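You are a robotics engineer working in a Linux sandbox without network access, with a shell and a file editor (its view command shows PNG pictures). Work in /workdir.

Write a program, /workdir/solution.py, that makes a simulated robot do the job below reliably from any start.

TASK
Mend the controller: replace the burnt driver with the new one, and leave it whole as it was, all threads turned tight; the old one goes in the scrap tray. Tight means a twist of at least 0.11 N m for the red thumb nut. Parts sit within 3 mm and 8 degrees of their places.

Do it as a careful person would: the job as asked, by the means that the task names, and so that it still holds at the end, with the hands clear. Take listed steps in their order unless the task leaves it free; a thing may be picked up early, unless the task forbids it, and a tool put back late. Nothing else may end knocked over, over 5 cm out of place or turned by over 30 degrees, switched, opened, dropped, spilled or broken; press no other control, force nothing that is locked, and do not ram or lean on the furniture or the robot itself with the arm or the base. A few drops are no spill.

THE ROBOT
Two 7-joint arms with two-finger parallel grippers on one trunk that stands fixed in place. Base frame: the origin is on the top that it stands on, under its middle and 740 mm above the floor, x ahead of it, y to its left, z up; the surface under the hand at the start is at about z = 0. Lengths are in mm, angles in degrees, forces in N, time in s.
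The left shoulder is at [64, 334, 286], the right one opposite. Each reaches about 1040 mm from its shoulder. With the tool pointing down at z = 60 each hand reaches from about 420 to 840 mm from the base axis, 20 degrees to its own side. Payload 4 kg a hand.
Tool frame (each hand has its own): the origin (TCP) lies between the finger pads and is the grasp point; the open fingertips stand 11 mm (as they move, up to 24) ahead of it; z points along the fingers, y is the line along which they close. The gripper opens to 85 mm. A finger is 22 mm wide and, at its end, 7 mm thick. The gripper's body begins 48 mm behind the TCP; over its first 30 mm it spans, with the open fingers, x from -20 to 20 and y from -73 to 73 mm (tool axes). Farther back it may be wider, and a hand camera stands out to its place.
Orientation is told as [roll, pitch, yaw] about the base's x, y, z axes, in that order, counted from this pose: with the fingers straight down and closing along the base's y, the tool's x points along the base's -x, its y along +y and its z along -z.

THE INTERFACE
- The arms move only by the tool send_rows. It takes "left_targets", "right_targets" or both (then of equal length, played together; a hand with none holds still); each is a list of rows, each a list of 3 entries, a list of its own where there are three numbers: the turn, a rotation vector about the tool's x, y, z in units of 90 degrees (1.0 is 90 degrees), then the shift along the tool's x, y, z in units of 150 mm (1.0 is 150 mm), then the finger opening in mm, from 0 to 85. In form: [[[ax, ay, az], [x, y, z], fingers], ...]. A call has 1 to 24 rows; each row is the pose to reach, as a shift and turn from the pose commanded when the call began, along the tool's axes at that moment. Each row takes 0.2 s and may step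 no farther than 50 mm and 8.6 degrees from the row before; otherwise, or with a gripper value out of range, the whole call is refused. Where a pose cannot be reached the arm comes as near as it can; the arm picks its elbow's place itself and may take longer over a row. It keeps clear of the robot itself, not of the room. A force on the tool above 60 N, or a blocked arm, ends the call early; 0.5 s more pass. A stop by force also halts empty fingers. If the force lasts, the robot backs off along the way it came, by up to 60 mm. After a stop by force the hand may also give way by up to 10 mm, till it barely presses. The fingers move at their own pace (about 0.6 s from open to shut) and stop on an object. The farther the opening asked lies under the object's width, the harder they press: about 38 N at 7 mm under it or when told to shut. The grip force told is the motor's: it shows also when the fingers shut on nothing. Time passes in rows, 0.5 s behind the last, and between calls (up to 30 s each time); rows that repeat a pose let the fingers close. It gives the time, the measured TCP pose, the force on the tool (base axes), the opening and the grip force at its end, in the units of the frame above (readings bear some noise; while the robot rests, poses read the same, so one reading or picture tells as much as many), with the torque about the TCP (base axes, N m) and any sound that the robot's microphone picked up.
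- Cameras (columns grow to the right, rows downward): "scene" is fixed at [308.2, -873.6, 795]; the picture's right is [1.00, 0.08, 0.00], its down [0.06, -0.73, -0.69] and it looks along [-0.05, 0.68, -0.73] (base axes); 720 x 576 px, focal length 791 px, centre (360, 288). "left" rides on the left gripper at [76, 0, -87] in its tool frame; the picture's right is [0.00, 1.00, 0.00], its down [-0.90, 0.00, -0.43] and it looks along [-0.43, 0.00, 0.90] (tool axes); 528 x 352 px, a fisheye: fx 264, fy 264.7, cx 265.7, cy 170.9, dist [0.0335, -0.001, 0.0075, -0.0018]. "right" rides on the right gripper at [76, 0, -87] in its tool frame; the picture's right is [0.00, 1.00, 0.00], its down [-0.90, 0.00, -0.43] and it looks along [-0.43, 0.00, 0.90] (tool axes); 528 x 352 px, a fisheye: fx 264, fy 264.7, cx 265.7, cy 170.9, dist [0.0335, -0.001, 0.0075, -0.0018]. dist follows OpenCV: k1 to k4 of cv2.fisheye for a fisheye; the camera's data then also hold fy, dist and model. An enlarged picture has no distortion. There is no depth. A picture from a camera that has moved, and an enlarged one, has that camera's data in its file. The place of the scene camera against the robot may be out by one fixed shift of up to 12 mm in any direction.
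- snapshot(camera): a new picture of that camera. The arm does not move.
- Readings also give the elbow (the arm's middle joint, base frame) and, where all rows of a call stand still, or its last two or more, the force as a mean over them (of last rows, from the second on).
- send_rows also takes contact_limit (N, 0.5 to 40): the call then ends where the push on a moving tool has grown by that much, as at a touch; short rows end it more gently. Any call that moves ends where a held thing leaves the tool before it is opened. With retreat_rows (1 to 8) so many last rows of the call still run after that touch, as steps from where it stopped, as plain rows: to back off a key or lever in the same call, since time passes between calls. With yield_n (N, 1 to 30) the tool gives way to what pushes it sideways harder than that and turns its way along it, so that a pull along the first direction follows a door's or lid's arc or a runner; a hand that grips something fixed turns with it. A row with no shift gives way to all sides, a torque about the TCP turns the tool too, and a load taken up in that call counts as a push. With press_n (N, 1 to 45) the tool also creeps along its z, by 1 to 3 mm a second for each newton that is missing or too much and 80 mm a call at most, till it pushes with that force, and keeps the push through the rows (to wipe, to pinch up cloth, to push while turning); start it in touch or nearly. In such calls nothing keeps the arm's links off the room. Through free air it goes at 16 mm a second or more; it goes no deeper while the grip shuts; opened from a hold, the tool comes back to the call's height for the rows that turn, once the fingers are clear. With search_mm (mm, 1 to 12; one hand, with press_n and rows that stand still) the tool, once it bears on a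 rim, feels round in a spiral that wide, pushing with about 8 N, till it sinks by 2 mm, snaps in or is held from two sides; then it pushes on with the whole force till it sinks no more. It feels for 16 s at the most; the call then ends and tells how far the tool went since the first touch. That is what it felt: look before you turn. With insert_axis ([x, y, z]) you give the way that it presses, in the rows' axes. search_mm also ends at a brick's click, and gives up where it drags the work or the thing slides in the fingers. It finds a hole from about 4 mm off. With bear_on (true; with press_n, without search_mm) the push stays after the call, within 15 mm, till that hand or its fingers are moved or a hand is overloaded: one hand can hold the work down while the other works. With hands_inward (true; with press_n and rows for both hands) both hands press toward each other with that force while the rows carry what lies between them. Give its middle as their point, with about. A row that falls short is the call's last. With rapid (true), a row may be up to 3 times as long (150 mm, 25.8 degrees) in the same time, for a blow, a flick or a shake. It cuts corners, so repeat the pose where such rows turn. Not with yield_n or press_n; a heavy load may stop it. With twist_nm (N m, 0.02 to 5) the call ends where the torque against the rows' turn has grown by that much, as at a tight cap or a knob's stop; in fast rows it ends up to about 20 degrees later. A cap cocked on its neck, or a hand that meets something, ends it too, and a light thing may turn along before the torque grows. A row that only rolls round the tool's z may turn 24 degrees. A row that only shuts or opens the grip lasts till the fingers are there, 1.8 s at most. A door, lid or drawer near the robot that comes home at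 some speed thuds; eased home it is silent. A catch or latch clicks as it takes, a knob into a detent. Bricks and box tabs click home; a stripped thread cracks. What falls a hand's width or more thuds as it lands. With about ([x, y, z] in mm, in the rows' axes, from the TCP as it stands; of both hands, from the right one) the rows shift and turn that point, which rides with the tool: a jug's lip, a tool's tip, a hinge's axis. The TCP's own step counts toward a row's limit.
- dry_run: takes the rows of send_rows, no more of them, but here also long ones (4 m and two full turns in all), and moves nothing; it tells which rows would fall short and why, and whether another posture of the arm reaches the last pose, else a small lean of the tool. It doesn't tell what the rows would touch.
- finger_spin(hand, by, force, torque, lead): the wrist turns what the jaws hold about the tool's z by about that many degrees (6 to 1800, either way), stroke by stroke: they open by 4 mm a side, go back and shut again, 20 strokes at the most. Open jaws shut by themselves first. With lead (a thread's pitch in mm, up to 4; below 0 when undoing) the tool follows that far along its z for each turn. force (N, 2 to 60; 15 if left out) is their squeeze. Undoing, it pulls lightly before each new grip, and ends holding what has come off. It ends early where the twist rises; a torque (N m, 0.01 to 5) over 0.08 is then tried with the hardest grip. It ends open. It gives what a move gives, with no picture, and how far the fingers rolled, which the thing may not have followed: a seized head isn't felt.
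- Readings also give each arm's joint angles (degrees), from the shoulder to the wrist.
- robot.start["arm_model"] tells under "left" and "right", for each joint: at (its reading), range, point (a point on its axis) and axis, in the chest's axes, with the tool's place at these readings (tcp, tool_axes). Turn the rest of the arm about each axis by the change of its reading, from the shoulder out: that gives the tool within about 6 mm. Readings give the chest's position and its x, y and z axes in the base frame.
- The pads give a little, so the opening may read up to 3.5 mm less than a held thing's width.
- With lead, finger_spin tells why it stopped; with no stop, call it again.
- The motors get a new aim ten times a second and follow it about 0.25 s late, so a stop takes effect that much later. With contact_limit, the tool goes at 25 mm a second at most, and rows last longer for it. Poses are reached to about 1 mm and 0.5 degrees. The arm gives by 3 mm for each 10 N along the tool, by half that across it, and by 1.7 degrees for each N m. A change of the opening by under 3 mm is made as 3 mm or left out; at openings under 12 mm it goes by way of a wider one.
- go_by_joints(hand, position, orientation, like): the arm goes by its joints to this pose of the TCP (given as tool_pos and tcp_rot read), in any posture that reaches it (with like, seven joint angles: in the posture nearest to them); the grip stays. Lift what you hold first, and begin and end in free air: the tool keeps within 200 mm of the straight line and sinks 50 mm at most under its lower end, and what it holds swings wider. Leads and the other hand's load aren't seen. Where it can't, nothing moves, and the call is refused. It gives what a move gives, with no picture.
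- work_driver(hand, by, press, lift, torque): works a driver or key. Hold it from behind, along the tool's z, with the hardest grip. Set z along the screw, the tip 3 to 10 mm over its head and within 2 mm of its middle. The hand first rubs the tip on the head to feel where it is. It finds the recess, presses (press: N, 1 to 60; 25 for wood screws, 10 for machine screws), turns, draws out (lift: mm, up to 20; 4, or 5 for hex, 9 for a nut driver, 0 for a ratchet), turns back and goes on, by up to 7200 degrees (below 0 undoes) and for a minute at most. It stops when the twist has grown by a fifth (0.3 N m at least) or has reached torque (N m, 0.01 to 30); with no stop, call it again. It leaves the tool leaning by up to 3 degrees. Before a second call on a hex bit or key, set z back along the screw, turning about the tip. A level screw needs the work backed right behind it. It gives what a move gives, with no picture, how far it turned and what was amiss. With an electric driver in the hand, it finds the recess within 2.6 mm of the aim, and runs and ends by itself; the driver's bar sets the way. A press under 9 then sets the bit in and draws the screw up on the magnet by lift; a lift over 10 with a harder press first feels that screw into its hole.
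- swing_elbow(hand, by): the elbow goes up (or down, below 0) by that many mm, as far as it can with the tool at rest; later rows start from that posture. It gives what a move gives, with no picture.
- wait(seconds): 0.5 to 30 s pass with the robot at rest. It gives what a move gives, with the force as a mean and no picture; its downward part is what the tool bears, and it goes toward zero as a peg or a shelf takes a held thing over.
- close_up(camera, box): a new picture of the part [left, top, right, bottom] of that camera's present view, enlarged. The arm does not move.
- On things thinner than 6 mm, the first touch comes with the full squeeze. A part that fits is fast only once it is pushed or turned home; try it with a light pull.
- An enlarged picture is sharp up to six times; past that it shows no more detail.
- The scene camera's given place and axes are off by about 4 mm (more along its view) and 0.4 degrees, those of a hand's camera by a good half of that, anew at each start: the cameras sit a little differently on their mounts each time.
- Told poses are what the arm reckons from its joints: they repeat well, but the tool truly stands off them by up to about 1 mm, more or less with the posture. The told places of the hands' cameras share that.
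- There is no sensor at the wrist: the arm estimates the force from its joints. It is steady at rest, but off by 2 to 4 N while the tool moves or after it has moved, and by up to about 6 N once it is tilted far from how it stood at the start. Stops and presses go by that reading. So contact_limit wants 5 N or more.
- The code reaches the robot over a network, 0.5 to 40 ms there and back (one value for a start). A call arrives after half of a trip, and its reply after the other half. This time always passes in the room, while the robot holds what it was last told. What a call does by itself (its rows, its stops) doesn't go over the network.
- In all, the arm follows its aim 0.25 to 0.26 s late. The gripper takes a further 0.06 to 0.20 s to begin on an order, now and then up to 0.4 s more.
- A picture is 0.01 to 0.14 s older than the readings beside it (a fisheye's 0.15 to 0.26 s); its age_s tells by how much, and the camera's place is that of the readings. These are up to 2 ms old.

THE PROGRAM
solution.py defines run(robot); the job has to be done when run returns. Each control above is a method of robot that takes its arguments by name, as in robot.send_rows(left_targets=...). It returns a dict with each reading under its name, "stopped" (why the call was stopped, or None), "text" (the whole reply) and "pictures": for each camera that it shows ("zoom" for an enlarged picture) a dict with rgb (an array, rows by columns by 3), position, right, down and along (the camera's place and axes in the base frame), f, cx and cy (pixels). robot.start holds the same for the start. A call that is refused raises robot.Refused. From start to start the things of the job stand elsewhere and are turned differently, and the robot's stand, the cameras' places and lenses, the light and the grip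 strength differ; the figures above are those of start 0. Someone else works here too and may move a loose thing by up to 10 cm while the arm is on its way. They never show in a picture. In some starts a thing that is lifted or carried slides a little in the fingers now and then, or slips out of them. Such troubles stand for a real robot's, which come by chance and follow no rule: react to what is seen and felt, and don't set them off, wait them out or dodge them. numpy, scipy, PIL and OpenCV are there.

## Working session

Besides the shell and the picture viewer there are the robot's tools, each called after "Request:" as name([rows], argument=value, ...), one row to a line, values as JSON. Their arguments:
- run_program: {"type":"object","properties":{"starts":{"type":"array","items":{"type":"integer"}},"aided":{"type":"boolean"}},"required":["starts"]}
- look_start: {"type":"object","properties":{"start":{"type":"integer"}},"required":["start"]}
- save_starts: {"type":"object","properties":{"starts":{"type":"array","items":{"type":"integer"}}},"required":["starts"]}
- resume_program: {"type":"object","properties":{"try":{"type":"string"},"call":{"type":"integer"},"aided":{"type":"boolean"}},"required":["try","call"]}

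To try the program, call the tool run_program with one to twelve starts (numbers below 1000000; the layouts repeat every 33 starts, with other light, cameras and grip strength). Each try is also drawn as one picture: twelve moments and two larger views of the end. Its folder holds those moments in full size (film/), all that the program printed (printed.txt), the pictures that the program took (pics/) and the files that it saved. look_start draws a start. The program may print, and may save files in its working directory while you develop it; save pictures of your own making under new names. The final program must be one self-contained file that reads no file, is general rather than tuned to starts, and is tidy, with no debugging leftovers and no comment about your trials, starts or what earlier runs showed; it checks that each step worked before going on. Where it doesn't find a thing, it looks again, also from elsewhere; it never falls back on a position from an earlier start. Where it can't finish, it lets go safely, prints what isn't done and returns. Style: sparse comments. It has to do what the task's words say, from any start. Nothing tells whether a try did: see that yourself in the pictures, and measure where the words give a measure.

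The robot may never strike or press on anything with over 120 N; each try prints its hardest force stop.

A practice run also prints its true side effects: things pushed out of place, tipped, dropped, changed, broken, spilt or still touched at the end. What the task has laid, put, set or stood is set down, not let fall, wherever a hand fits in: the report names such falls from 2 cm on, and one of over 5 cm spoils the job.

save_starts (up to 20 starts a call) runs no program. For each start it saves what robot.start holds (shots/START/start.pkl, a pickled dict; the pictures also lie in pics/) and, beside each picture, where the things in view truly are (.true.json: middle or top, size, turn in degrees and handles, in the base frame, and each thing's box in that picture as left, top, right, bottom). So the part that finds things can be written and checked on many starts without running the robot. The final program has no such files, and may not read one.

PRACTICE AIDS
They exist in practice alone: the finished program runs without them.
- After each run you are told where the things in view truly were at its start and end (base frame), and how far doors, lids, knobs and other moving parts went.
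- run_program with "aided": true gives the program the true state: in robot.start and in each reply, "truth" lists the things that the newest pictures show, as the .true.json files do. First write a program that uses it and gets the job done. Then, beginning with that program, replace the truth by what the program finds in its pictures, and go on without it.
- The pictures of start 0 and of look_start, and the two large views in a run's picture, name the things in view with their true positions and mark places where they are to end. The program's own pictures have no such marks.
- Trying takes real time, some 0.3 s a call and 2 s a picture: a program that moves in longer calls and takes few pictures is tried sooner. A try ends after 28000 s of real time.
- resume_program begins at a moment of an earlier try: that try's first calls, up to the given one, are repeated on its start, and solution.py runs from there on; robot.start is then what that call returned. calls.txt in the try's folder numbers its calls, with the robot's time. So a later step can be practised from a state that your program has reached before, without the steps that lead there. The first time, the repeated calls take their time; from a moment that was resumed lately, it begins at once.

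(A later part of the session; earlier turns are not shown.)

```bash
cd /workdir && cat src/5_room.py src/7_hands.py
```

```text
TRAVEL_HEIGHT, REST_HEIGHT = 110.0, 370.0
CELL = 6
BALL = np.vstack([drum(0, 0, 0, 1, 10), drum(0, 0, (-0.7, 0.7), 0.7, 8), UP, -UP])
CAMERA_POST = np.vstack([chain((-10, 0, 115), (-150, 0, 725), 23, 26), chain((-100, 0, 790), (-160, 0, 780), 65, 2),
                         chain((-85, 14, 95), (52, 14, 95), 18, 9), chain((-85, -14, 95), (52, -14, 95), 18, 9),
                         chain((0, 0, 15), (0, 0, 55), 46, 3)])
LEAFLET = np.vstack([lattice((-210, 210), (-96, 100), 0), lattice((-210, 210), 48, 268)])


def outside(*depths):
    """Distance from a convex body, given how far beyond each of its faces a point lies."""
    depths = np.stack(depths, -1)
    return length(np.maximum(depths, 0)) + np.minimum(depths.max(-1), 0)


def gap_between(balls, others):
    low, high = balls[..., :3].min((0, 1)) - 200, balls[..., :3].max((0, 1)) + 200
    gap = np.full(len(balls), 200.0)
    for other in others[((others[:, :3] > low) & (others[:, :3] < high)).all(1)]:
        gap = np.minimum(gap, (length(balls[..., :3] - other[:3]) - balls[..., 3]).min(1) - other[3])
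    return gap


class Room:
    """What stands round the arms: where the table is bare and where a hand may go."""

    def __init__(self, arms, things):
        self.arms, self.things = arms, things
        self.fixed = np.vstack([CAMERA_POST] + [chain(a.shoulder * (1, 1, 0.05), a.shoulder, 53, 9) for a in arms])
        self.cells = floor_grid((150, 0), 900, CELL)
        self.table, self.bare, self.seen = (np.zeros(self.cells.shape[:2], bool) for _ in range(3))
        self.visited = np.vstack([self.fixed] + [arm.balls() for arm in arms])
        self.leaflet = self.walls = self.rim = None
        self.random = np.random.default_rng(0)

    def mask_robot(self, view, viewer=None):
        for ball in np.vstack([self.fixed] + [arm.balls() for arm in self.arms if arm is not viewer]):
            if view.camera.inverse()(ball[:3])[2] > ball[3]:
                view.hide(ball[:3] + ball[3] * BALL)
        return view

    def note(self, view):
        """Adds a wide view to the map of the table."""
        vote = votes([view], "table", self.cells)
        vote[length(self.cells - view.camera.p) > 3 * view.camera.p[2]] = 0
        self.seen |= vote != 0
        self.table |= cv2.morphologyEx((vote > 0.3).astype(np.uint8), cv2.MORPH_OPEN, np.ones((3, 3))) > 0
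        self.bare = self.table & (vote > -0.6)
        _, labels, stats, _ = cv2.connectedComponentsWithStats(self.table.astype(np.uint8))
        wide = self.cells[self.table & (stats[labels, cv2.CC_STAT_AREA] > 150)]
        feet = [arm.shoulder for arm in self.arms] + [np.zeros(3)]
        self.rim = cv2.convexHull(np.vstack([wide, *feet])[:, :2].astype(np.float32))[:, 0]
        self.place_walls()

    def place_walls(self):
        """A wall may stand anywhere behind the leaflet, beyond the table seen so far."""
        angles = np.arange(0, 360, 15) if self.leaflet is None else self.leaflet.yaw + 90 + np.arange(-21, 22, 3)
        normals = heading(angles)
        reached = (self.visited[:, :3] @ normals.T + self.visited[:, 3:] + 15).max(0)
        self.walls = normals, np.maximum((self.rim @ normals[:, :2].T).max(0), reached)

    def on_table(self, point, margin=0):
        return cv2.pointPolygonTest(self.rim, (float(point[0]), float(point[1])), True) > margin

    def bareness(self, points, mover):
        """How far the table is bare round each point."""
        free = self.bare.copy()
        for thing in self.things:
            if thing is not mover and thing.frame is not None:
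                free &= ~thing.covers(self.cells, 12)
        index = np.clip(np.rint((points - self.cells[0, 0]) / CELL).astype(int), 0, len(free) - 1)
        return CELL * cv2.distanceTransform(free.astype(np.uint8), cv2.DIST_L2, 5)[index[..., 0], index[..., 1]]

    def clearance(self, arm, stances, opening, load=None, lean=8.0, swing=25.0, others=False, beside=None):
        """The room left round the arm at each stance; below zero it cannot go there."""
        stances = np.atleast_2d(stances)
        hand, links, whole = arm.balls_at(stances, opening, load, swing)
        points, radii, polars = whole[..., :3], whole[..., 3], np.abs(arm.polar(stances))
        gaps = [(lean - arm.posture(stances)[1]) * 8, (TWIST_LIMIT - polars[:, 3]) * 2, (168 - polars[:, 0]) * 2,
                gap_between(hand, self.fixed), gap_between(links, CAMERA_POST),
                ((self.walls[1] - points @ self.walls[0].T).min(-1) - radii).min(1) - 10]
        if self.leaflet is None:
            gaps.append((points[..., 2] - radii).min(1) - 280)
        else:
            x, y, z = np.moveaxis(self.leaflet.inverse()(points), -1, 0)
            slant = np.maximum.reduce([(-96 - y + 0.53 * z) / 1.132, (y - 100 + 0.19 * z) / 1.018, z - 268])
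            gaps.append((outside(np.abs(x) - 210, slant) - radii).min(1) - 10)
        if others:
            gaps += [gap_between(whole, other.balls()) - 10 for other in self.arms if other is not arm]
        for thing in self.things if beside else ():
            if thing is not beside and thing.frame is not None:
                depths = np.abs(thing.frame.inverse()(hand[..., :3]) - thing.size * UP / 2) - thing.size / 2
                gap = (outside(*np.moveaxis(depths, -1, 0)) - hand[..., 3]).min(1) + 3
                gaps.append(np.where(thing.covers(stances[:, :3]), np.inf, gap))
        return np.min(gaps, 0)

    def route(self, arm, goal, opening):
        """Stances, a row apart, that lead round the arm's foot and over the work to the goal."""
        first, last = arm.polar(arm.stance), arm.polar(goal)

        def lifted(polar, z):
            return np.array([*polar[:2], max(polar[2], z), *polar[3:]])

        def rows(corners):
            path = [corners[0][None]]
            for a, b in zip(corners, corners[1:]):
                turn, out, up, twist, pitch = b - a
                travel = length(np.array([np.radians(turn) * max(a[1], b[1]), out, up]))
                n = int(np.ceil(max(travel / 36, np.hypot(turn + twist, pitch) / 7.2, abs(twist) / 11) - 0.01))
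                path.append(np.linspace(a, b, n + 1)[1:])
            return arm.unpolar(np.vstack(path))

        plans = []
        for z in (TRAVEL_HEIGHT, 200, 330, max(first[2], last[2], TRAVEL_HEIGHT)):
            a, b = lifted(first, z), lifted(last, z)
            mixes = itertools.product((0, 1), (0, 1), (0.5,), (0, 0.5, 1), (0.5,))
            vias = [(a + b) / 2] + [a + (b - a) * mix for mix in mixes]
            for _ in range(25):
                via = a + (b - a) * self.random.random(5) + self.random.normal(size=5) * (12, 90, 0, 45, 0)
                vias.append(np.clip(via, (-165, 230, 0, -155, -90), (165, 700, 500, 155, 90)))
            plans += [rows([first, a, via, b, last]) for via in vias]
        ends = self.clearance(arm, [arm.stance, goal], opening, arm.load, others=True)
        best, best_slack = None, -np.inf
        for path in sorted(plans, key=len):
            fine = np.repeat(path, 2, 0)
            fine = (fine[1:] + fine[:-1]) / 2
            room = self.clearance(arm, fine, opening, arm.load, others=True)
            count = np.arange(len(fine))
            slack = (room - np.minimum(12, np.minimum(ends[0] + count, ends[1] + count[::-1]))).min()
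            if slack > -2:
                return path[1:]
            if slack > best_slack and room.min() > min(0, ends.min()) - 3:
                best, best_slack = path[1:], slack
        if best is None:
            raise Trouble(f"the {arm.side} arm has no clear way there")
        return best

    def lookouts(self, arm, points):
        """Stances from which the hand's camera sees these points, with the share that each sees."""
        polars = self.random.uniform((-150, 200, 210, -140, 0), (150, 640, 360, 140, 0), (2500, 5))
        stances = arm.unpolar(polars)
        stances = stances[length(stances[:, None, :2] - points[:, :2]).min(1) < 260][:500]
        if len(stances):
            stances = stances[self.clearance(arm, stances, 85, lean=4) > 25]
        shares = []
        for stance in stances:
            camera = level(*stance[:4]) @ arm.mount
            pixels = arm.lens.pixels(camera.inverse()(points)) / arm.lens.size
            rays, balls = points - camera.p, self.fixed[:, :3] - camera.p
            nearest = rays[:, None] * np.clip(rays @ balls.T / length(rays)[:, None] ** 2, 0, 1)[..., None]
            unblocked = (length(nearest - balls) > self.fixed[:, 3] + 8).all(1)
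            inside = ((pixels > (0.12, 0.05)) & (pixels < (0.88, 0.58))).all(1)
            shares.append((unblocked * inside * ramp(length(rays), 1100, 300)).mean())
        return stances, np.array(shares)
HOVER = 36.0


def place_of(frame):
    return np.array([*frame.p, frame.yaw])


def holding_stances(places, grips):
    """The hand's stances for grips (stances in a thing's frame) on it at places (x, y, z, yaw)."""
    places, grips = np.atleast_2d(places), np.atleast_2d(grips)
    out = grips[:, :1] * heading(places[:, 3]) + grips[:, 1:2] * heading(places[:, 3] + 90) + grips[:, 2:3] * UP
    return np.column_stack([places[:, :3] + out, places[:, 3] + grips[:, 3], 0 * places[:, 3] + grips[:, 4]])


def turned_places(points, step=15):
    return np.array([(*point, yaw) for point in np.atleast_2d(points) for yaw in range(0, 360, step)])


class Hands(Sight):
    """Moves the arms about, picks things up and sets them down."""

    def travel(self, arm, goal, order=None):
        goal = np.array(goal, float)
        order = arm.order if order is None else order
        opening = max(order, arm.read("opening"))
        for _ in range(4):
            target = arm.frame_at(goal)
            if apart(arm.frame, target) < 12 and length(rotvec_of(target.R @ arm.frame.R.T)) < 12:
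                stopped = arm.line(target, order=order)
            else:
                stopped = self.follow(arm, self.room.route(arm, goal, opening), order)
            self.check_hold(arm)
            arm.raise_elbow(10 if stopped else 22)
            arm.settle(0.3)
            if length(arm.frame.p - target.p) < 3 and length(rotvec_of(target.R @ arm.frame.R.T)) < 2:
                return
        raise Trouble(f"the {arm.side} arm does not get there")

    def follow(self, arm, path, order):
        """Plays a route in pieces, so that the elbow can be raised between them."""
        turning = np.cumsum(np.abs(np.diff(arm.polar(np.vstack([arm.stance, path]))[:, [0, 3]], axis=0)).max(1))
        pieces = int(max(np.ceil(turning[-1] / 70), np.ceil(len(path) / 24)))
        for k, piece in enumerate(np.array_split(path, pieces)):
            if k:
                arm.raise_elbow()
            frames = arm.spaced([arm.frame_at(stance) for stance in piece])
            for first in range(0, len(frames), 24):
                part = frames[first:first + 24]
                high = np.maximum.accumulate([frame.p[2] > TRAVEL_HEIGHT - 5 for frame in part])
                if stopped := arm.send(part, [order if clear else arm.order for clear in high]):
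                    return stopped
            arm.settle(0.3)
        return None

    def partner(self, arm):
        return self.arms[arm is self.arms[0]]

    def rest(self, arm, taken):
        """Puts an arm up where it is clear of these spheres."""
        now = arm.polar(arm.stance)
        polars = np.array([now] + [(turn, radius, REST_HEIGHT, np.clip(now[3], -140, 140), 0)
                                   for turn in range(-150, 151, 10) for radius in (260, 350, 440)])
        stances = arm.unpolar(polars)
        hand, links, _ = arm.balls_at(stances, 85)
        away = gap_between(hand, taken) + np.minimum(gap_between(links, taken), 100)
        room = self.room.clearance(arm, stances, 85, others=True)
        scores = away + 6 * np.minimum(room, 30) - 0.6 * np.abs(polars[:, 0] - now[0])
        scores[0] += 45 if now[2] > REST_HEIGHT - 20 else -np.inf
        for _ in range(5):
            try:
                if scores.argmax():
                    self.travel(arm, stances[scores.argmax()])
                return
            except Trouble:
                scores -= 1000 * (np.abs(polars[:, 0] - polars[scores.argmax(), 0]) < 35)
        raise Trouble(f"the {arm.side} arm cannot get out of the way")

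    def move(self, arm, goal, order=None):
        """Travels to a stance, after sending the other arm away from the route and the work."""
        way = arm.unpolar(np.linspace(arm.polar(arm.stance), arm.polar(goal), 10))
        way[:, 2] = np.maximum(way[:, 2], TRAVEL_HEIGHT)
        work = [(*thing.frame.p[:2], z, 90) for thing in self.things if thing.frame for z in (150, 350)]
        self.rest(self.partner(arm), np.vstack([*arm.balls_at(way, 85)[2], *work]))
        if not arm.calibrated and not arm.load and arm.frame.p[2] > TRAVEL_HEIGHT - 15:
            self.calibrate(arm)
        self.travel(arm, goal, order)

    def effort(self, arm, stances):
        """About how many seconds it takes to get there."""
        change = np.abs(arm.polar(stances) - arm.polar(arm.stance))
        partner_at_work = self.partner(arm).frame.p[2] < REST_HEIGHT - 20
        return change[:, 0] / 30 + change[:, 3] / 25 + length(change[:, 1:3]) / 180 + 6 * partner_at_work

    def scout(self, points):
        """Takes a hand's camera to where it sees most of these points."""
        points = points[::len(points) // 80 + 1]
        choices = []
        for arm in [arm for arm in self.arms if arm.load] or self.arms:
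            stances, shares = self.room.lookouts(arm, points)
            if len(stances):
                scores = shares - 0.012 * self.effort(arm, stances)
                choices.append((scores.max(), arm, stances[scores.argmax()]))
        if not choices:
            raise Trouble("no hand can get a view there")
        _, arm, stance = max(choices, key=lambda choice: choice[0])
        self.move(arm, stance)
        return self.hand_view(arm)

    def locate(self, thing, arm=None):
        """Looks for a thing round its last place, then from elsewhere, then all over the table."""
        room = self.room
        room.seen[:] = False
        views = ([self.hand_view(arm)] if arm else []) + [self.scene_view()]
        centre = (thing.frame or self.controller.frame or level(200, 0)).p * (1, 1, 0)
        for span in (150, 150, 300, 300, 450, 450, 600, 600) if thing.frame else (350, 350, 450, 450, 600, 600):
            if found := self.spot(thing, views, span + 100 if thing.frame else 750):
                thing.frame = found
                return
            near = length(room.cells - centre) < span
            unseen = [cell for cell in room.cells[near & ~room.seen][::5] if room.on_table(cell, 20)]
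            views = [self.scout(np.vstack(unseen + [room.cells[near][::60]]))]
        raise Trouble(f"the {thing.name} is nowhere to be seen")

    def rate(self, arm, thing, stances):
        """The room for working at these stances, coming from above."""
        beside = thing if stances[:, 2].max() < 30 else None
        low = self.room.clearance(arm, stances, thing.opening, thing, lean=2.5, beside=beside)
        high = np.column_stack([stances[:, :2], np.full(len(stances), TRAVEL_HEIGHT), stances[:, 3:]])
        room = np.minimum(low, self.room.clearance(arm, high, thing.opening, thing))
        for failed in arm.failed:
            room -= 30 * ((length(stances[:, :2] - failed[:2]) < 20) & (np.abs(wrap(stances[:, 3] - failed[3])) < 40))
        return room

    def grips(self, thing, pitches=(0,), yaws=None):
        x, y, z = thing.handle
        return np.array([(x, y, z + 0.13 * abs(pitch), yaw, pitch)
                         for yaw in yaws or thing.grip_yaws for pitch in pitches])

    def onward(self, arm, thing, grips, goals):
        """For each grip, the most room that it leaves at any of the goals for this arm."""
        if goals is None:
            return np.full(len(grips), np.inf)
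        if arm not in goals:
            return np.full(len(grips), -np.inf)
        return np.array([self.rate(arm, thing, holding_stances(goals[arm], grip)).max() for grip in grips])

    def choose_grip(self, thing, goals):
        """An arm and a grip for the thing, and whether they also serve at its goal."""
        loose = thing.frame.p[2] < 8
        yaws = range(0, 360, 90) if loose and isinstance(thing, Driver) else None
        leaning = self.grips(thing, range(-24, 25, 3) if loose else range(-6, 7, 2), yaws)
        for grips, ends in ((self.grips(thing), goals), (leaning, None)):
            stances = holding_stances(place_of(thing.frame), grips)
            choices = []
            for arm in self.arms:
                room = np.minimum(self.rate(arm, thing, stances), self.onward(arm, thing, grips, ends))
                scores = np.minimum(room, 18) - self.effort(arm, stances) - 0.8 * np.abs(grips[:, 4])
                choices += [(score, arm, grip) for score, grip, gap in zip(scores, grips, room) if gap > 0]
            if choices:
                return *max(choices, key=lambda choice: choice[0])[1:], ends is goals
        raise Trouble(f"neither hand can get at the {thing.name}")

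    def hover(self, arm, stance, order=None, height=HOVER):
        try:
            self.move(arm, stance + (0, 0, height, 0, 0), order)
        except Trouble:
            arm.failed.append(stance)
            raise

    def approach(self, thing, choose):
        """Brings an open hand over the thing, until it is seen to be right under it."""
        for _ in range(7):
            arm, grip, *more = choose()
            self.hover(arm, holding_stances(place_of(thing.frame), grip)[0], thing.opening)
            expected = thing.frame
            if not self.measure(thing, arm):
                self.find_again(thing, arm)
            elif apart(thing.frame, expected) < 6 and abs(wrap(thing.frame.yaw - expected.yaw)) < 8:
                return arm, grip, *more
        raise Trouble(f"the {thing.name} cannot be made out")

    def find_again(self, thing, arm):
        """A part that is still on the controller has moved with it."""
        carrier = self.controller if thing.frame.p[2] > 8 else thing
        on_carrier = carrier.frame.inverse() @ thing.frame
        self.travel(arm, np.r_[arm.stance[:2], max(arm.stance[2], 150), arm.stance[3:]])
        self.locate(carrier, arm)
        thing.frame = carrier.frame @ on_carrier

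    def go_down_to(self, arm, thing, grip):
        target = arm.frame_at(holding_stances(place_of(thing.frame), grip)[0])
        arm.line(target.shifted((thing.size[2] - grip[2] + 9) * UP))
        if arm.line(target, 4, contact_limit=9) and arm.frame.p[2] > target.p[2] + 2:
            arm.rise(HOVER)
            raise Trouble(f"the fingers met something beside the {thing.name}")

    def grasp(self, arm, thing):
        arm.fingers(thing.squeeze)
        if not arm.grips(thing):
            arm.fingers(thing.opening)
            arm.rise(HOVER)
            raise Trouble(f"the fingers missed the {thing.name}")
        arm.load, thing.held = thing, arm.frame.inverse() @ thing.frame
        if thing is not self.burnt:
            self.measure_held(arm, resting_at=thing.frame.p[2])

    def check_hold(self, arm):
        thing = arm.load
        if thing and not arm.grips(thing):
            fallen = arm.frame @ thing.held
            thing.frame, thing.held, arm.load = level(*fallen.p[:2], 0, fallen.yaw), None, None
            raise Trouble(f"the {thing.name} slipped out")

    def fetch(self, thing, goals):
        """Gets the thing into a hand that can take it to one of the goals, by way of the table if need be."""
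        for _ in range(4):
            arm, grip, serves = self.approach(thing, lambda: self.choose_grip(thing, goals))
            self.go_down_to(arm, thing, grip)
            self.grasp(arm, thing)
            self.lift(arm)
            if serves:
                return arm
            self.put_aside(arm, goals)
        raise Trouble(f"the {thing.name} cannot be brought to its place")

    def lift(self, arm):
        thing = arm.load
        if thing.frame.p[2] > 8 and arm.rise(24, 3, contact_limit=30) and arm.grips(thing):
            self.let_go(arm, thing.frame)
            raise Trouble(f"the {thing.name} does not come loose")
        self.check_hold(arm)

    def bare_places(self, arm, thing):
        """Places (x, y, z, yaw) in the arm's reach where the thing can stand, and how inconvenient each is."""
        points = self.room.cells[::3, ::3].reshape(-1, 3)
        points = points[(self.room.bareness(points, thing) > 40) & (np.abs(arm.radius(points) - 475) < 260)]
        points = points[np.argsort(length(points - self.controller.frame.p))]
        places = turned_places(np.vstack([points[:300], points[300::4]]), 20).reshape(-1, 4)
        spare = np.min([self.room.bareness(places[:, :3] + x * heading(places[:, 3]), thing) - radius
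                        for x, radius in thing.footprint], 0)
        if not (spare > 0).any():
            raise Trouble(f"there is no room for the {thing.name}")
        cost = length(places[:, :3] - self.controller.frame.p) / 15 - np.minimum(spare, 20) / 2.5
        return places[spare > 0], cost[spare > 0]

    def put_aside(self, arm, goals=None):
        """Sets the load down on bare table; with goals, so that a hand can take it on to them."""
        thing = arm.load
        self.scene_view()
        places, cost = self.bare_places(arm, thing)
        stances = holding_stances(places, stance_of(thing.held.inverse()))
        room = self.rate(arm, thing, stances)
        if goals is not None:
            grips = self.grips(thing)
            takers = [self.rate(other, thing, holding_stances(places, grip)) for other in self.arms
                      for grip in grips[self.onward(other, thing, grips, goals) > 0][::len(grips) // 4 or 1]]
            room = np.minimum(room, np.max(takers or [0 * room], 0))
        if room.max() <= 0:
            raise Trouble(f"there is no room for the {thing.name}")
        best = np.where(room > 0, np.minimum(room, 20) - cost - self.effort(arm, stances), -np.inf).argmax()
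        self.set_down(arm, level(*places[best]))

    def holding_at(self, arm, frame):
        """The hand's stance that puts its load at this frame."""
        return stance_of(frame @ arm.load.held.inverse())

    def lower(self, arm, frame, start=12.0, force=6.0, beyond=4.0, step=1.5):
        """Eases the load down to a frame until it bears; gives how far above that it stopped."""
        target = arm.frame_at(self.holding_at(arm, frame))
        arm.line(target.shifted(start * UP))
        self.check_hold(arm)
        arm.line(target.shifted(-beyond * UP), step, contact_limit=force)
        self.check_hold(arm)
        return arm.measured().p[2] - target.p[2]

    def set_down(self, arm, frame):
        stance = self.holding_at(arm, frame)
        self.hover(arm, stance, height=16)
        if not -4 < self.lower(arm, frame, start=12, beyond=8) < 8:
            arm.failed.append(stance)
            arm.rise(HOVER)
            raise Trouble(f"the {arm.load.name} finds no footing there")
        self.let_go(arm, frame)

    def let_go(self, arm, frame):
        thing = arm.load
        arm.fingers(thing.opening)
        thing.frame, thing.held, arm.load = frame, None, None
        arm.rise(HOVER, 18)
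        arm.settle()
```

```bash
cd /workdir && cat src/8_job.py src/6_sight.py
```

```text
STROKE_ROW = 22.5
STROKE_OPENING, TIGHTENING_GRIP = 29, 12
AIMS = np.array([(0, 0), (0, 0), (1, 0), (-1, 0), (0, 1), (0, -1)])


class Job(Hands):
    """The steps of the repair. Each looks at how things stand, so it can be tried again."""

    def __init__(self, robot):
        super().__init__(robot)
        self.socket_x = self.hood_yaw = None

    def survey(self):
        for arm in self.arms:
            arm.line(arm.frame_at(np.r_[arm.stance[:2], max(arm.stance[2], REST_HEIGHT), arm.stance[3], 0]))
            arm.settle()
        room = self.room
        views = [self.hand_view(arm) for arm in self.arms]
        scene = self.scene_view()
        for _ in range(4):
            leaflet, score = match(views + [scene], LEAFLET_PATTERN, (150, 0, 0), 700, range(0, 360, 4), 8)
            if score > 0.4:
                room.leaflet = leaflet
                break
            views.append(self.scout(room.cells[~room.table & (length(room.cells - (150, 0, 0)) < 450)]))
        room.place_walls()
        wanted = (self.controller, self.tray, self.spare)
        for thing in wanted:
            thing.frame = self.spot(thing, views + [scene], 750)
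        for thing in wanted:
            if thing.frame is None:
                self.locate(thing)
        self.refine_survey(scene)
        self.hood_yaw = self.controller.frame.yaw
        for nut in self.nuts:
            nut.frame = self.nut_seat(nut)

    def refine_survey(self, scene):
        """A hand's camera is better placed than the scene's, and tells by how much that one is out."""
        room, controller = self.room, self.controller
        view = self.scout(controller.frame(lattice((-110, 0, 110), (-110, 0, 110), 0)))
        near, far = (self.spot(controller, [one], 60) for one in (view, scene))
        controller.frame = near or controller.frame
        if near and far and apart(near, far) < 30:
            self.scene_shift += near.p - far.p
            scene.camera = scene.camera.shifted(near.p - far.p)
        if room.leaflet:
            yaws = room.leaflet.yaw + np.arange(-4, 5, 2)
            room.leaflet, _ = match([view, scene], LEAFLET_PATTERN, room.leaflet.p, 40, yaws)

    def hood_seat(self):
        """The hood goes back the way round that it came off."""
        frame = self.controller.frame
        return level(*frame.p[:2], HOOD_SEAT, self.hood_yaw + wrap(frame.yaw - self.hood_yaw, 180))

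    def nut_seat(self, nut):
        return self.hood_seat() @ level(nut.stud_x, 0, NUT_SEAT - HOOD_SEAT)

    def socket(self):
        return self.controller.frame @ level(self.socket_x, 0, DRIVER_SEAT)

    def stroke_room(self, arm, nut, seat):
        """The middle yaw and the half angle of the longest stroke that the arm can make, and its worth."""
        toward = bearing(seat.p - arm.shoulder) + 180
        for half in (67.5, 45, 33, 22.5):
            swept = np.linspace(-half, half, 9)
            yaws = toward + np.arange(half - 150, 151 - half, 10)
            room = []
            for yaw in yaws:
                stances = holding_stances([(*seat.p, yaw + turn) for turn in swept], (*nut.handle, 0, 0))
                turning = self.room.clearance(arm, stances, STROKE_OPENING, lean=2.5, swing=0.8 * np.abs(swept) + 10)
                room.append(min(turning.min(), self.rate(arm, nut, stances[4:5])[0]))
            scores = np.minimum(room, 18) - np.abs(yaws - toward) / 20 - 100 * (np.array(room) < 2)
            if scores.max() > -50:
                return yaws[scores.argmax()], half, half / 3 + scores.max()
        return toward, 0, -np.inf

    def choose_stroke(self, nut, seat):
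        choices = []
        for arm in self.arms:
            yaw, half, worth = self.stroke_room(arm, nut, seat)
            grip = np.array([*nut.handle, yaw - seat.yaw, 0])
            cramped = 8 * ramp(length(seat.p[:2] - arm.shoulder[:2]), 330, 230)
            effort = self.effort(arm, holding_stances(place_of(seat), grip))[0]
            choices.append((worth - cramped - effort / 2, arm, grip, half))
        worth, *choice = max(choices, key=lambda choice: choice[0])
        if np.isinf(worth):
            raise Trouble("neither hand has room to turn a thumb nut")
        return choice

    def stroke(self, arm, axis, half, rise, squeeze, **options):
        """Lets go of a nut, turns back, grips it and turns it from -half to half while it rises."""
        def sweep_to(begin, end, z_begin, z_end):
            n = int(max(np.ceil(abs(end - begin) / STROKE_ROW - 0.05), 1))
            steps = np.linspace((z_begin, begin), (z_end, end), n + 1)[1:]
            return [axis @ level(0, 0, z, turn) for z, turn in steps]

        now = axis.inverse() @ arm.frame
        axis = arm.frame @ level(0, 0, -now.p[2], -now.yaw)
        back = sweep_to(now.yaw, -half, now.p[2], 0)
        forth = sweep_to(-half, half, 0, rise)
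        frames = [arm.frame] + back + [back[-1]] * 2
        orders = [STROKE_OPENING] * (len(frames) - 1) + [squeeze]
        if options:
            return arm.send(frames, orders) or arm.send(forth, **options)
        return arm.send(frames + forth, orders + [squeeze] * len(forth))

    def centred(self, arm, nut, axis):
        """Opens the fingers and gives the axis for the next strokes, where the nut is seen to be."""
        arm.fingers(STROKE_OPENING)
        arm.settle(0.3)
        nut.frame = level(*axis.p[:2], nut.frame.p[2], nut.frame.yaw)
        if not self.measure(nut, arm, doubt=6) or apart(nut.frame, axis) > 6:
            arm.rise(HOVER)
            raise Trouble("a thumb nut is no longer between the fingers")
        axis = Frame(nut.frame(nut.handle), axis.R)
        arm.line(axis @ level(0, 0, 0, (axis.inverse() @ arm.frame).yaw))
        return axis

    def unscrew(self, nut):
        if nut.frame.p[2] < 8:
            return
        nut.frame = level(*self.nut_seat(nut).p[:2], nut.frame.p[2])
        arm, grip, half = self.approach(nut, lambda: self.choose_stroke(nut, nut.frame))
        self.go_down_to(arm, nut, grip)
        axis, height, turns = arm.frame, nut.frame.p[2] - NUT_SEAT, half / 180
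        for count in range(1, int(13 / turns)):
            rise = np.clip(THREAD_LENGTH + 0.3 - height, 0, THREAD_PITCH * turns)
            self.stroke(arm, axis, half, rise, TIGHTENING_GRIP if count < 3 else nut.squeeze)
            height += THREAD_PITCH * turns
            axis, nut.frame = axis.shifted(rise * UP), nut.frame.shifted(rise * UP)
            if height > THREAD_LENGTH + 0.3 and arm.grips(nut):
                gripped = arm.frame
                if not arm.rise(12, 1.5, contact_limit=7) and arm.grips(nut):
                    arm.load, nut.held = nut, Frame(-np.array(nut.handle))
                    return self.put_aside(arm)
                arm.fingers(STROKE_OPENING)
                arm.line(gripped)
            if count * turns % 1.5 < turns or not arm.grips(nut):
                axis = self.centred(arm, nut, axis)
        arm.fingers(nut.opening)
        raise Trouble("a thumb nut does not come off")

    def take_off_hood(self):
        controller, hood = self.controller, self.hood
        if controller.pattern is not OPEN_PATTERN:
            controller.pattern, hood.frame = HOODED_PATTERN, self.hood_seat()
            arm, grip, _ = self.approach(hood, lambda: self.choose_grip(hood, None))
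            controller.frame = hood.frame.shifted(-HOOD_SEAT * UP)
            self.go_down_to(arm, hood, grip)
            self.grasp(arm, hood)
            self.lift(arm)
            controller.pattern = OPEN_PATTERN
            self.put_aside(arm)

    def look_at_controller(self, arm=None, yaw=None):
        """Measures the controller from above; a hand that holds the hood looks past it."""
        controller = self.controller
        for attempt in range(5):
            choices = []
            for one in [arm] if arm else self.arms:
                offsets = [(35, -115), (35, 115)] if one.load is self.hood else [(45, 0)]
                for offset in offsets:
                    stances = holding_stances(turned_places(controller.frame.p), (*offset, TRAVEL_HEIGHT, 0, 0))
                    room = self.room.clearance(one, stances, 85, one.load, lean=5)
                    cost = self.effort(one, stances) + self.room.random.random(len(stances)) * 3 * attempt
                    cost += 0 if yaw is None else np.abs(wrap(stances[:, 3] - yaw)) / 12
                    choices += zip(np.minimum(room, 15) - cost, [one] * len(stances), stances)
            _, one, stance = max(choices, key=lambda choice: choice[0])
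            self.move(one, stance, None if one.load else 85)
            if self.socket_x is None:
                # Only the open controller shows which way round it stands.
                controller.frame = self.spot(controller, [self.hand_view(one)], 150) or controller.frame
            if self.measure(controller, one):
                return one
            self.locate(controller, one)
        raise Trouble("the controller cannot be made out")

    def find_burnt(self):
        arm = self.look_at_controller()
        sinks = [self.controller.frame(lattice(x + np.linspace(-6, 6, 9), (-2, 2.5, 7), 40)) for x in SOCKETS_X]
        view = arm.picture(np.vstack(sinks), border=30)
        purple = np.array([votes([view], "purple", sink).mean() for sink in sinks])
        if np.sort(purple)[1] - purple.min() < 0.5:
            raise Trouble("no driver looks burnt")
        self.socket_x = SOCKETS_X[purple.argmin()]

    def tray_goals(self):
        return dict.fromkeys(self.arms, turned_places(self.tray.frame(lattice((-20, 0, 20), 0, 4)), 30))

    def pull_burnt(self):
        burnt, controller = self.burnt, self.controller
        for _ in range(5):
            burnt.frame = self.socket()
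            arm, grip, _ = self.choose_grip(burnt, self.tray_goals())
            self.hover(arm, holding_stances(place_of(burnt.frame), grip)[0], burnt.opening)
            if not self.measure(controller, arm, doubt=-15):
                self.locate(controller, arm)
            elif apart(self.socket(), burnt.frame) < 6:
                burnt.frame = self.socket()
                self.go_down_to(arm, burnt, grip)
                self.grasp(arm, burnt)
                self.lift(arm)
                controller.filled.remove(self.socket_x)
                return arm
        raise Trouble("the controller cannot be made out")

    def scrap_burnt(self):
        burnt = self.burnt
        arm = self.pull_burnt() if self.socket_x in self.controller.filled else self.fetch(burnt, self.tray_goals())
        for _ in range(6):
            places = self.tray_goals()[arm]
            stances = holding_stances(places, stance_of(burnt.held.inverse()))
            room = self.rate(arm, burnt, stances)
            if room.max() <= 0:
                self.put_aside(arm, self.tray_goals())
                arm = self.fetch(burnt, self.tray_goals())
                continue
            best = (np.minimum(room, 15) - self.effort(arm, stances) - 100 * (room <= 0)).argmax()
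            self.hover(arm, stances[best], height=TRAVEL_HEIGHT - stances[best, 2])
            expected = self.tray.frame
            self.locate(self.tray, arm)
            if apart(self.tray.frame, expected) < 10:
                return self.set_down(arm, level(*places[best]).shifted(self.tray.frame.p - expected.p))
        raise Trouble("the scrap tray cannot be reached")

    def bring_over(self, arm, stance, height, doubt):
        """Carries the load over its place on the controller, following that if it has moved."""
        for _ in range(5):
            expected = stance()
            self.hover(arm, expected, height=height)
            if not self.measure(self.controller, arm, doubt):
                self.find_again(self.controller, arm)
            elif length(stance()[:2] - expected[:2]) < 6:
                return self.measure_held(arm)
        raise Trouble("the controller cannot be made out")

    def touch_socket(self, arm, aim):
        """Sets the driver's pins on the socket, until one picture shows both in line."""
        for start in (7, 2, 2, 2):
            if self.lower(arm, self.socket() @ level(*aim, PIN_LENGTH), start, force=5, beyond=8) < -4:
                return
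            self.measure_both(arm, self.socket()(lattice((-34, 34), (-24, 42), 0)), DRIVER_SEAT + PIN_LENGTH)
            if np.abs((self.socket().inverse() @ arm.frame @ self.spare.held).p[:2] - aim).max() < 0.45:
                return

    def fit_spare(self):
        spare, controller = self.spare, self.controller
        arm = self.fetch(spare, dict.fromkeys(self.arms, place_of(self.socket())))
        self.bring_over(arm, lambda: self.holding_at(arm, self.socket()), 50, -15)
        arm.line(arm.frame_at(self.holding_at(arm, self.socket())).shifted(26 * UP))
        arm.rise(-13, 5, contact_limit=8)
        for aim in AIMS * 0.8:
            self.touch_socket(arm, aim)
            arm.rise(-PIN_LENGTH - 18, 1.5, contact_limit=27)
            self.check_hold(arm)
            if "snap" in arm.reply["text"]:
                break
            arm.rise(3)
        else:
            arm.rise(30)
            raise Trouble("the new driver does not go in")
        controller.filled.append(self.socket_x)
        self.let_go(arm, self.socket())
        self.measure(controller, arm, doubt=-15)

    def put_on_hood(self):
        hood = self.hood
        arm = self.fetch(hood, dict.fromkeys(self.arms, place_of(self.hood_seat())))
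        self.look_at_controller(arm, self.holding_at(arm, self.hood_seat())[3])
        self.hover(arm, self.holding_at(arm, self.hood_seat()), height=60)
        self.measure_both(arm, (arm.frame @ hood.held)(hood.box(10)))
        short = self.lower(arm, self.hood_seat().shifted(18 * UP), start=38, force=7, beyond=0, step=5)
        for aim in AIMS * 1.5 if short < 3 else ():
            self.measure_both(arm, (arm.frame @ hood.held)(hood.box(15)))
            if self.lower(arm, self.hood_seat() @ level(*aim), start=17, force=8) < 2.5:
                self.controller.pattern = HOODED_PATTERN
                return self.let_go(arm, self.hood_seat())
            arm.line(arm.frame.shifted((HOOD_SEAT + 18 - (arm.frame @ hood.held).p[2]) * UP))
        arm.rise(50)
        raise Trouble("the hood does not go on")

    def start_nut(self, arm, nut):
        """Sets a nut on its stud and turns it under a light push, so that it sinks onto the thread."""
        def stance():
            seat = self.nut_seat(nut)
            return np.r_[seat(nut.handle), self.stroke_room(arm, nut, seat)[0], 0]

        for aim in AIMS * 1.5:
            self.bring_over(arm, stance, 30, 0)
            nut.held = Frame(nut.held.p)
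            start = level(*self.nut_seat(nut).p + (*aim, THREAD_LENGTH), arm.stance[3])
            self.lower(arm, start, start=9, force=5)
            arm.send([arm.frame @ level(0, 0, 0, -turn) for turn in (7, 14, 21, 28)], press_n=5)
            self.check_hold(arm)
            if (arm.frame @ nut.held).p[2] < start.p[2] + 3:
                nut.frame, nut.held, arm.load = start, None, None
                return
        raise Trouble("a thumb nut does not go over its stud")

    def screw_on(self, nut):
        if nut.frame.p[2] < 8:
            arm = self.choose_stroke(nut, self.nut_seat(nut))[0]
            self.fetch(nut, {arm: turned_places(self.nut_seat(nut).p)})
            self.start_nut(arm, nut)
        else:
            arm, grip, _ = self.approach(nut, lambda: self.choose_stroke(nut, nut.frame))
            self.go_down_to(arm, nut, grip)
        yaw, half, _ = self.stroke_room(arm, nut, nut.frame)
        axis = self.centred(arm, nut, arm.frame_at(np.r_[nut.frame(nut.handle), yaw, 0]))
        turns, stops = max(half, STROKE_ROW) / 180, 0
        for count in range(1, int(9 / turns)):
            rise = -np.clip(nut.frame.p[2] - NUT_SEAT, 0, THREAD_PITCH * turns)
            stops = stops + 1 if self.stroke(arm, axis, -180 * turns, rise, TIGHTENING_GRIP, twist_nm=0.25) else 0
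            if stops < 2:
                axis, nut.frame = axis.shifted(rise * UP), nut.frame.shifted(rise * UP)
            if count * turns % 1.5 < turns or stops or not arm.grips(nut):
                axis = self.centred(arm, nut, axis)
            if stops >= 2 and nut.frame.p[2] < NUT_SEAT + 1.2 and self.nip_up(arm, nut, axis):
                arm.fingers(nut.opening)
                return arm.rise(HOVER)
            if stops >= 5:
                break
        arm.fingers(nut.opening)
        arm.rise(HOVER)
        self.unscrew(nut)
        raise Trouble("a thumb nut does not run down its thread")

    def nip_up(self, arm, nut, axis):
        """Twists a seated nut until the fingers slip, and lets go without easing back; tells whether it is tight."""
        begin = axis @ level(0, 0, 0, STROKE_ROW)
        arm.send(arm.spaced([begin, begin @ level(0, 0, 0, -8)]))
        idle = arm.read("wrist_torque")[2]
        arm.fingers(TIGHTENING_GRIP)
        twists = []
        for _ in range(5):
            arm.send([arm.frame @ level(0, 0, 0, -turn) for turn in (3.5, 7)])
            twists.append(arm.read("wrist_torque")[2] - idle)
        tight = arm.grips(nut) and sorted(twists)[-2] > TIGHT
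        arm.fingers(STROKE_OPENING)
        return tight

    def withdraw(self):
        work = np.array([(*thing.frame.p, 90) for thing in self.things if thing.frame] or [(0, 0, 0, 0)])
        for arm in sorted(self.arms, key=lambda arm: arm.frame.p[2]):
            self.rest(arm, work)

    def steps(self):
        first, second = self.nuts
        return [("find the parts", self.survey),
                ("take off the first thumb nut", lambda: self.unscrew(first)),
                ("take off the second thumb nut", lambda: self.unscrew(second)),
                ("take off the hood", self.take_off_hood),
                ("find the burnt driver", self.find_burnt),
                ("put the burnt driver in the scrap tray", self.scrap_burnt),
                ("fit the new driver", self.fit_spare),
                ("put the hood back", self.put_on_hood),
                ("tighten the second thumb nut", lambda: self.screw_on(second)),
                ("tighten the first thumb nut", lambda: self.screw_on(first)),
                ("take the hands away", self.withdraw)]

    def free_hands(self):
        for arm in self.arms:
            if arm.load:
                self.put_aside(arm)

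    def attempt(self, name, step):
        for _ in range(3):
            try:
                self.free_hands()
                step()
                return True
            except (Trouble, self.robot.Refused) as trouble:
                print(f"{name}: {trouble}")
        return False


def run(robot):
    job = Job(robot)
    steps = job.steps()
    while steps and job.attempt(*steps[0]):
        steps.pop(0)
    print("Not done: " + "; ".join(name for name, _ in steps) if steps else "The controller is mended.")
class Sight:
    """Finds things: roughly from afar, and exactly from near with a hand's camera."""

    def __init__(self, robot):
        self.robot = robot
        self.arms = [Arm(robot, "left"), Arm(robot, "right")]
        self.controller, self.hood, self.tray = Controller(), Hood(), Tray()
        self.nuts = [Nut(-STUD_X), Nut(STUD_X)]
        self.spare, self.burnt = Driver("new driver", "purple"), Driver("burnt driver", "dark")
        self.things = [self.controller, self.hood, self.tray, self.spare, self.burnt, *self.nuts]
        self.room = Room(self.arms, self.things)
        self.scene_shift = np.zeros(3)

    def scene_view(self):
        view = View(self.robot.snapshot(camera="scene")["pictures"]["scene"])
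        view.camera = view.camera.shifted(self.scene_shift)
        self.room.note(self.room.mask_robot(view))
        return view

    def hand_view(self, arm):
        view = self.room.mask_robot(arm.picture(), arm)
        if arm.load:
            view.hide((arm.frame @ arm.load.held)(arm.load.box(4)))
        self.room.note(view)
        return view

    def calibrate(self, arm):
        """Places a hand's camera by where it sees the finger pads."""
        parts = finger_parts(arm.fingers(22))
        view = arm.picture(arm.frame(lattice(-11, (-23, 23), (-4, 31))), border=14)
        view.clear[:] = 1
        fits = [fit(view, parts, arm.frame @ Frame(start), (3, 3, 4, 0, 0, 0), (2.5, 1.5, 1, 0.6, 0.4))
                for start in lattice((-2.5, 2.5), (-3, 0, 3), 0)]
        frame, share = max(fits, key=lambda result: result[1])
        if share > 0.75:
            arm.mount, arm.calibrated = frame.inverse() @ view.camera, True

    def lookalikes(self, thing, view):
        """Outlines of what else has the thing's colour."""
        bodies = [] if self.room.leaflet is None else [self.room.leaflet(LEAFLET * (0.96, 0.9, 1) + 20 * UP)]
        for other in self.things:
            alike = other.colour == thing.colour or other is (self.tray if thing.colour == "red" else self.controller)
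            if alike and other is not thing and other.frame is not None and other.held is None:
                if other is not self.controller:
                    bodies.append(other.frame(other.box(2)))
                elif other.pattern is OPEN_PATTERN:
                    bodies += [other.frame(thing.box(3) + (x, 0, DRIVER_SEAT)) for x in other.filled]
        return [view.outline(body) for body in bodies]

    def spot(self, thing, views, span):
        """The thing's rough frame within span of its last place, or None."""
        last = thing.frame or level(150, 0)
        if thing.pattern:
            turn = thing.period / 2 if span > 40 else 16
            found, score = match(views, thing.pattern, last.p, span, last.yaw + np.arange(-turn, turn + 1, 8))
            if thing.pattern is not OPEN_PATTERN:
                found = level(*found.p, last.yaw + wrap(found.yaw - last.yaw, 180))
            return found if score > 0.5 else None
        places = []
        for view in views:
            others = self.lookalikes(thing, view)
            for place, area in blobs(view, thing.colour, last.p[2] + 0.62 * thing.size[2]):
                pixel = tuple(view.project(place))
                if 130 < area < 900 and all(cv2.pointPolygonTest(hull, pixel, False) < 0 for hull in others):
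                    if length(place[:2] - last.p[:2]) < span and self.room.on_table(place):
                        places.append(level(*place[:2], last.p[2], last.yaw))
            if places:
                return min(places, key=lambda frame: apart(frame, last))
        return None

    def measure(self, thing, arm, doubt=15):
        """Measures a thing that stands near its last place; tells whether it does."""
        view = arm.picture(thing.frame(thing.box() * (1, 1, 0.9) + np.sign(thing.box()) * (doubt, doubt, 0)))
        if arm.load:
            view.hide((arm.frame @ arm.load.held)(arm.load.box(2)))
        guesses = [thing.frame]
        if rough := self.spot(thing, [view], 40):
            turns = range(0, 360, 20) if isinstance(thing, Driver) else [0]
            guesses += [rough @ level(0, 0, 0, turn) for turn in turns]
        freedom = (5, 5, 1.5, 0.3, 0.3, 10) if thing.pattern else (5, 5, 0.05, 0, 0, 10)
        best, best_share = None, 0.6
        for guess in guesses:
            frame, share = fit(view, thing.parts(guess.inverse()(view.camera.p)), guess, freedom)
            if share > best_share:
                best, best_share = frame, share
            if share > 0.93:
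                break
        if best is not None:
            thing.frame = level(*best.p[:2], thing.frame.p[2], best.yaw if thing.period else thing.frame.yaw)
        return best is not None

    def measure_held(self, arm, resting_at=None, view=None):
        """Measures how the load sits in the fingers; tells whether that could be seen.

        One picture hardly shows depth, so either the load rests at a known height or it may only have sagged.
        """
        thing = arm.load
        guess, freedom = arm.frame @ thing.held, (0.5, 0.4, 4, 0.3, 1.5, 1)
        if resting_at is not None:
            guess, freedom = guess.shifted((resting_at - guess.p[2]) * UP), (3, 1, 0.05, 0.3, 0.5, 1)
        if thing is self.hood:
            freedom = (3, 1, 4, 0.5, 4, 1)
        view = view or arm.picture(guess(thing.box(6)))
        frame, share = fit(view, thing.parts(guess.inverse()(view.camera.p)), guess,
                           np.kron(np.eye(2), arm.frame.R) * freedom, (6, 4, 2.5, 1.5, 0.8, 0.6))
        if share > 0.55:
            thing.held = arm.frame.inverse() @ frame
        return share > 0.55

    def measure_both(self, arm, points, resting_at=None):
        """Measures the load and the controller in one picture, so that the arm's own errors drop out."""
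        controller, view = self.controller, arm.picture(points)
        self.measure_held(arm, resting_at, view)
        view.hide((arm.frame @ arm.load.held)(arm.load.box(1.5)))
        frame, share = fit(view, controller.parts(None), controller.frame, (2, 2, 0.3, 0, 0, 0.7), (2.5, 1.5, 0.8, 0.6))
        if share > 0.25:
            controller.frame = level(*frame.p[:2], 0, frame.yaw)
```

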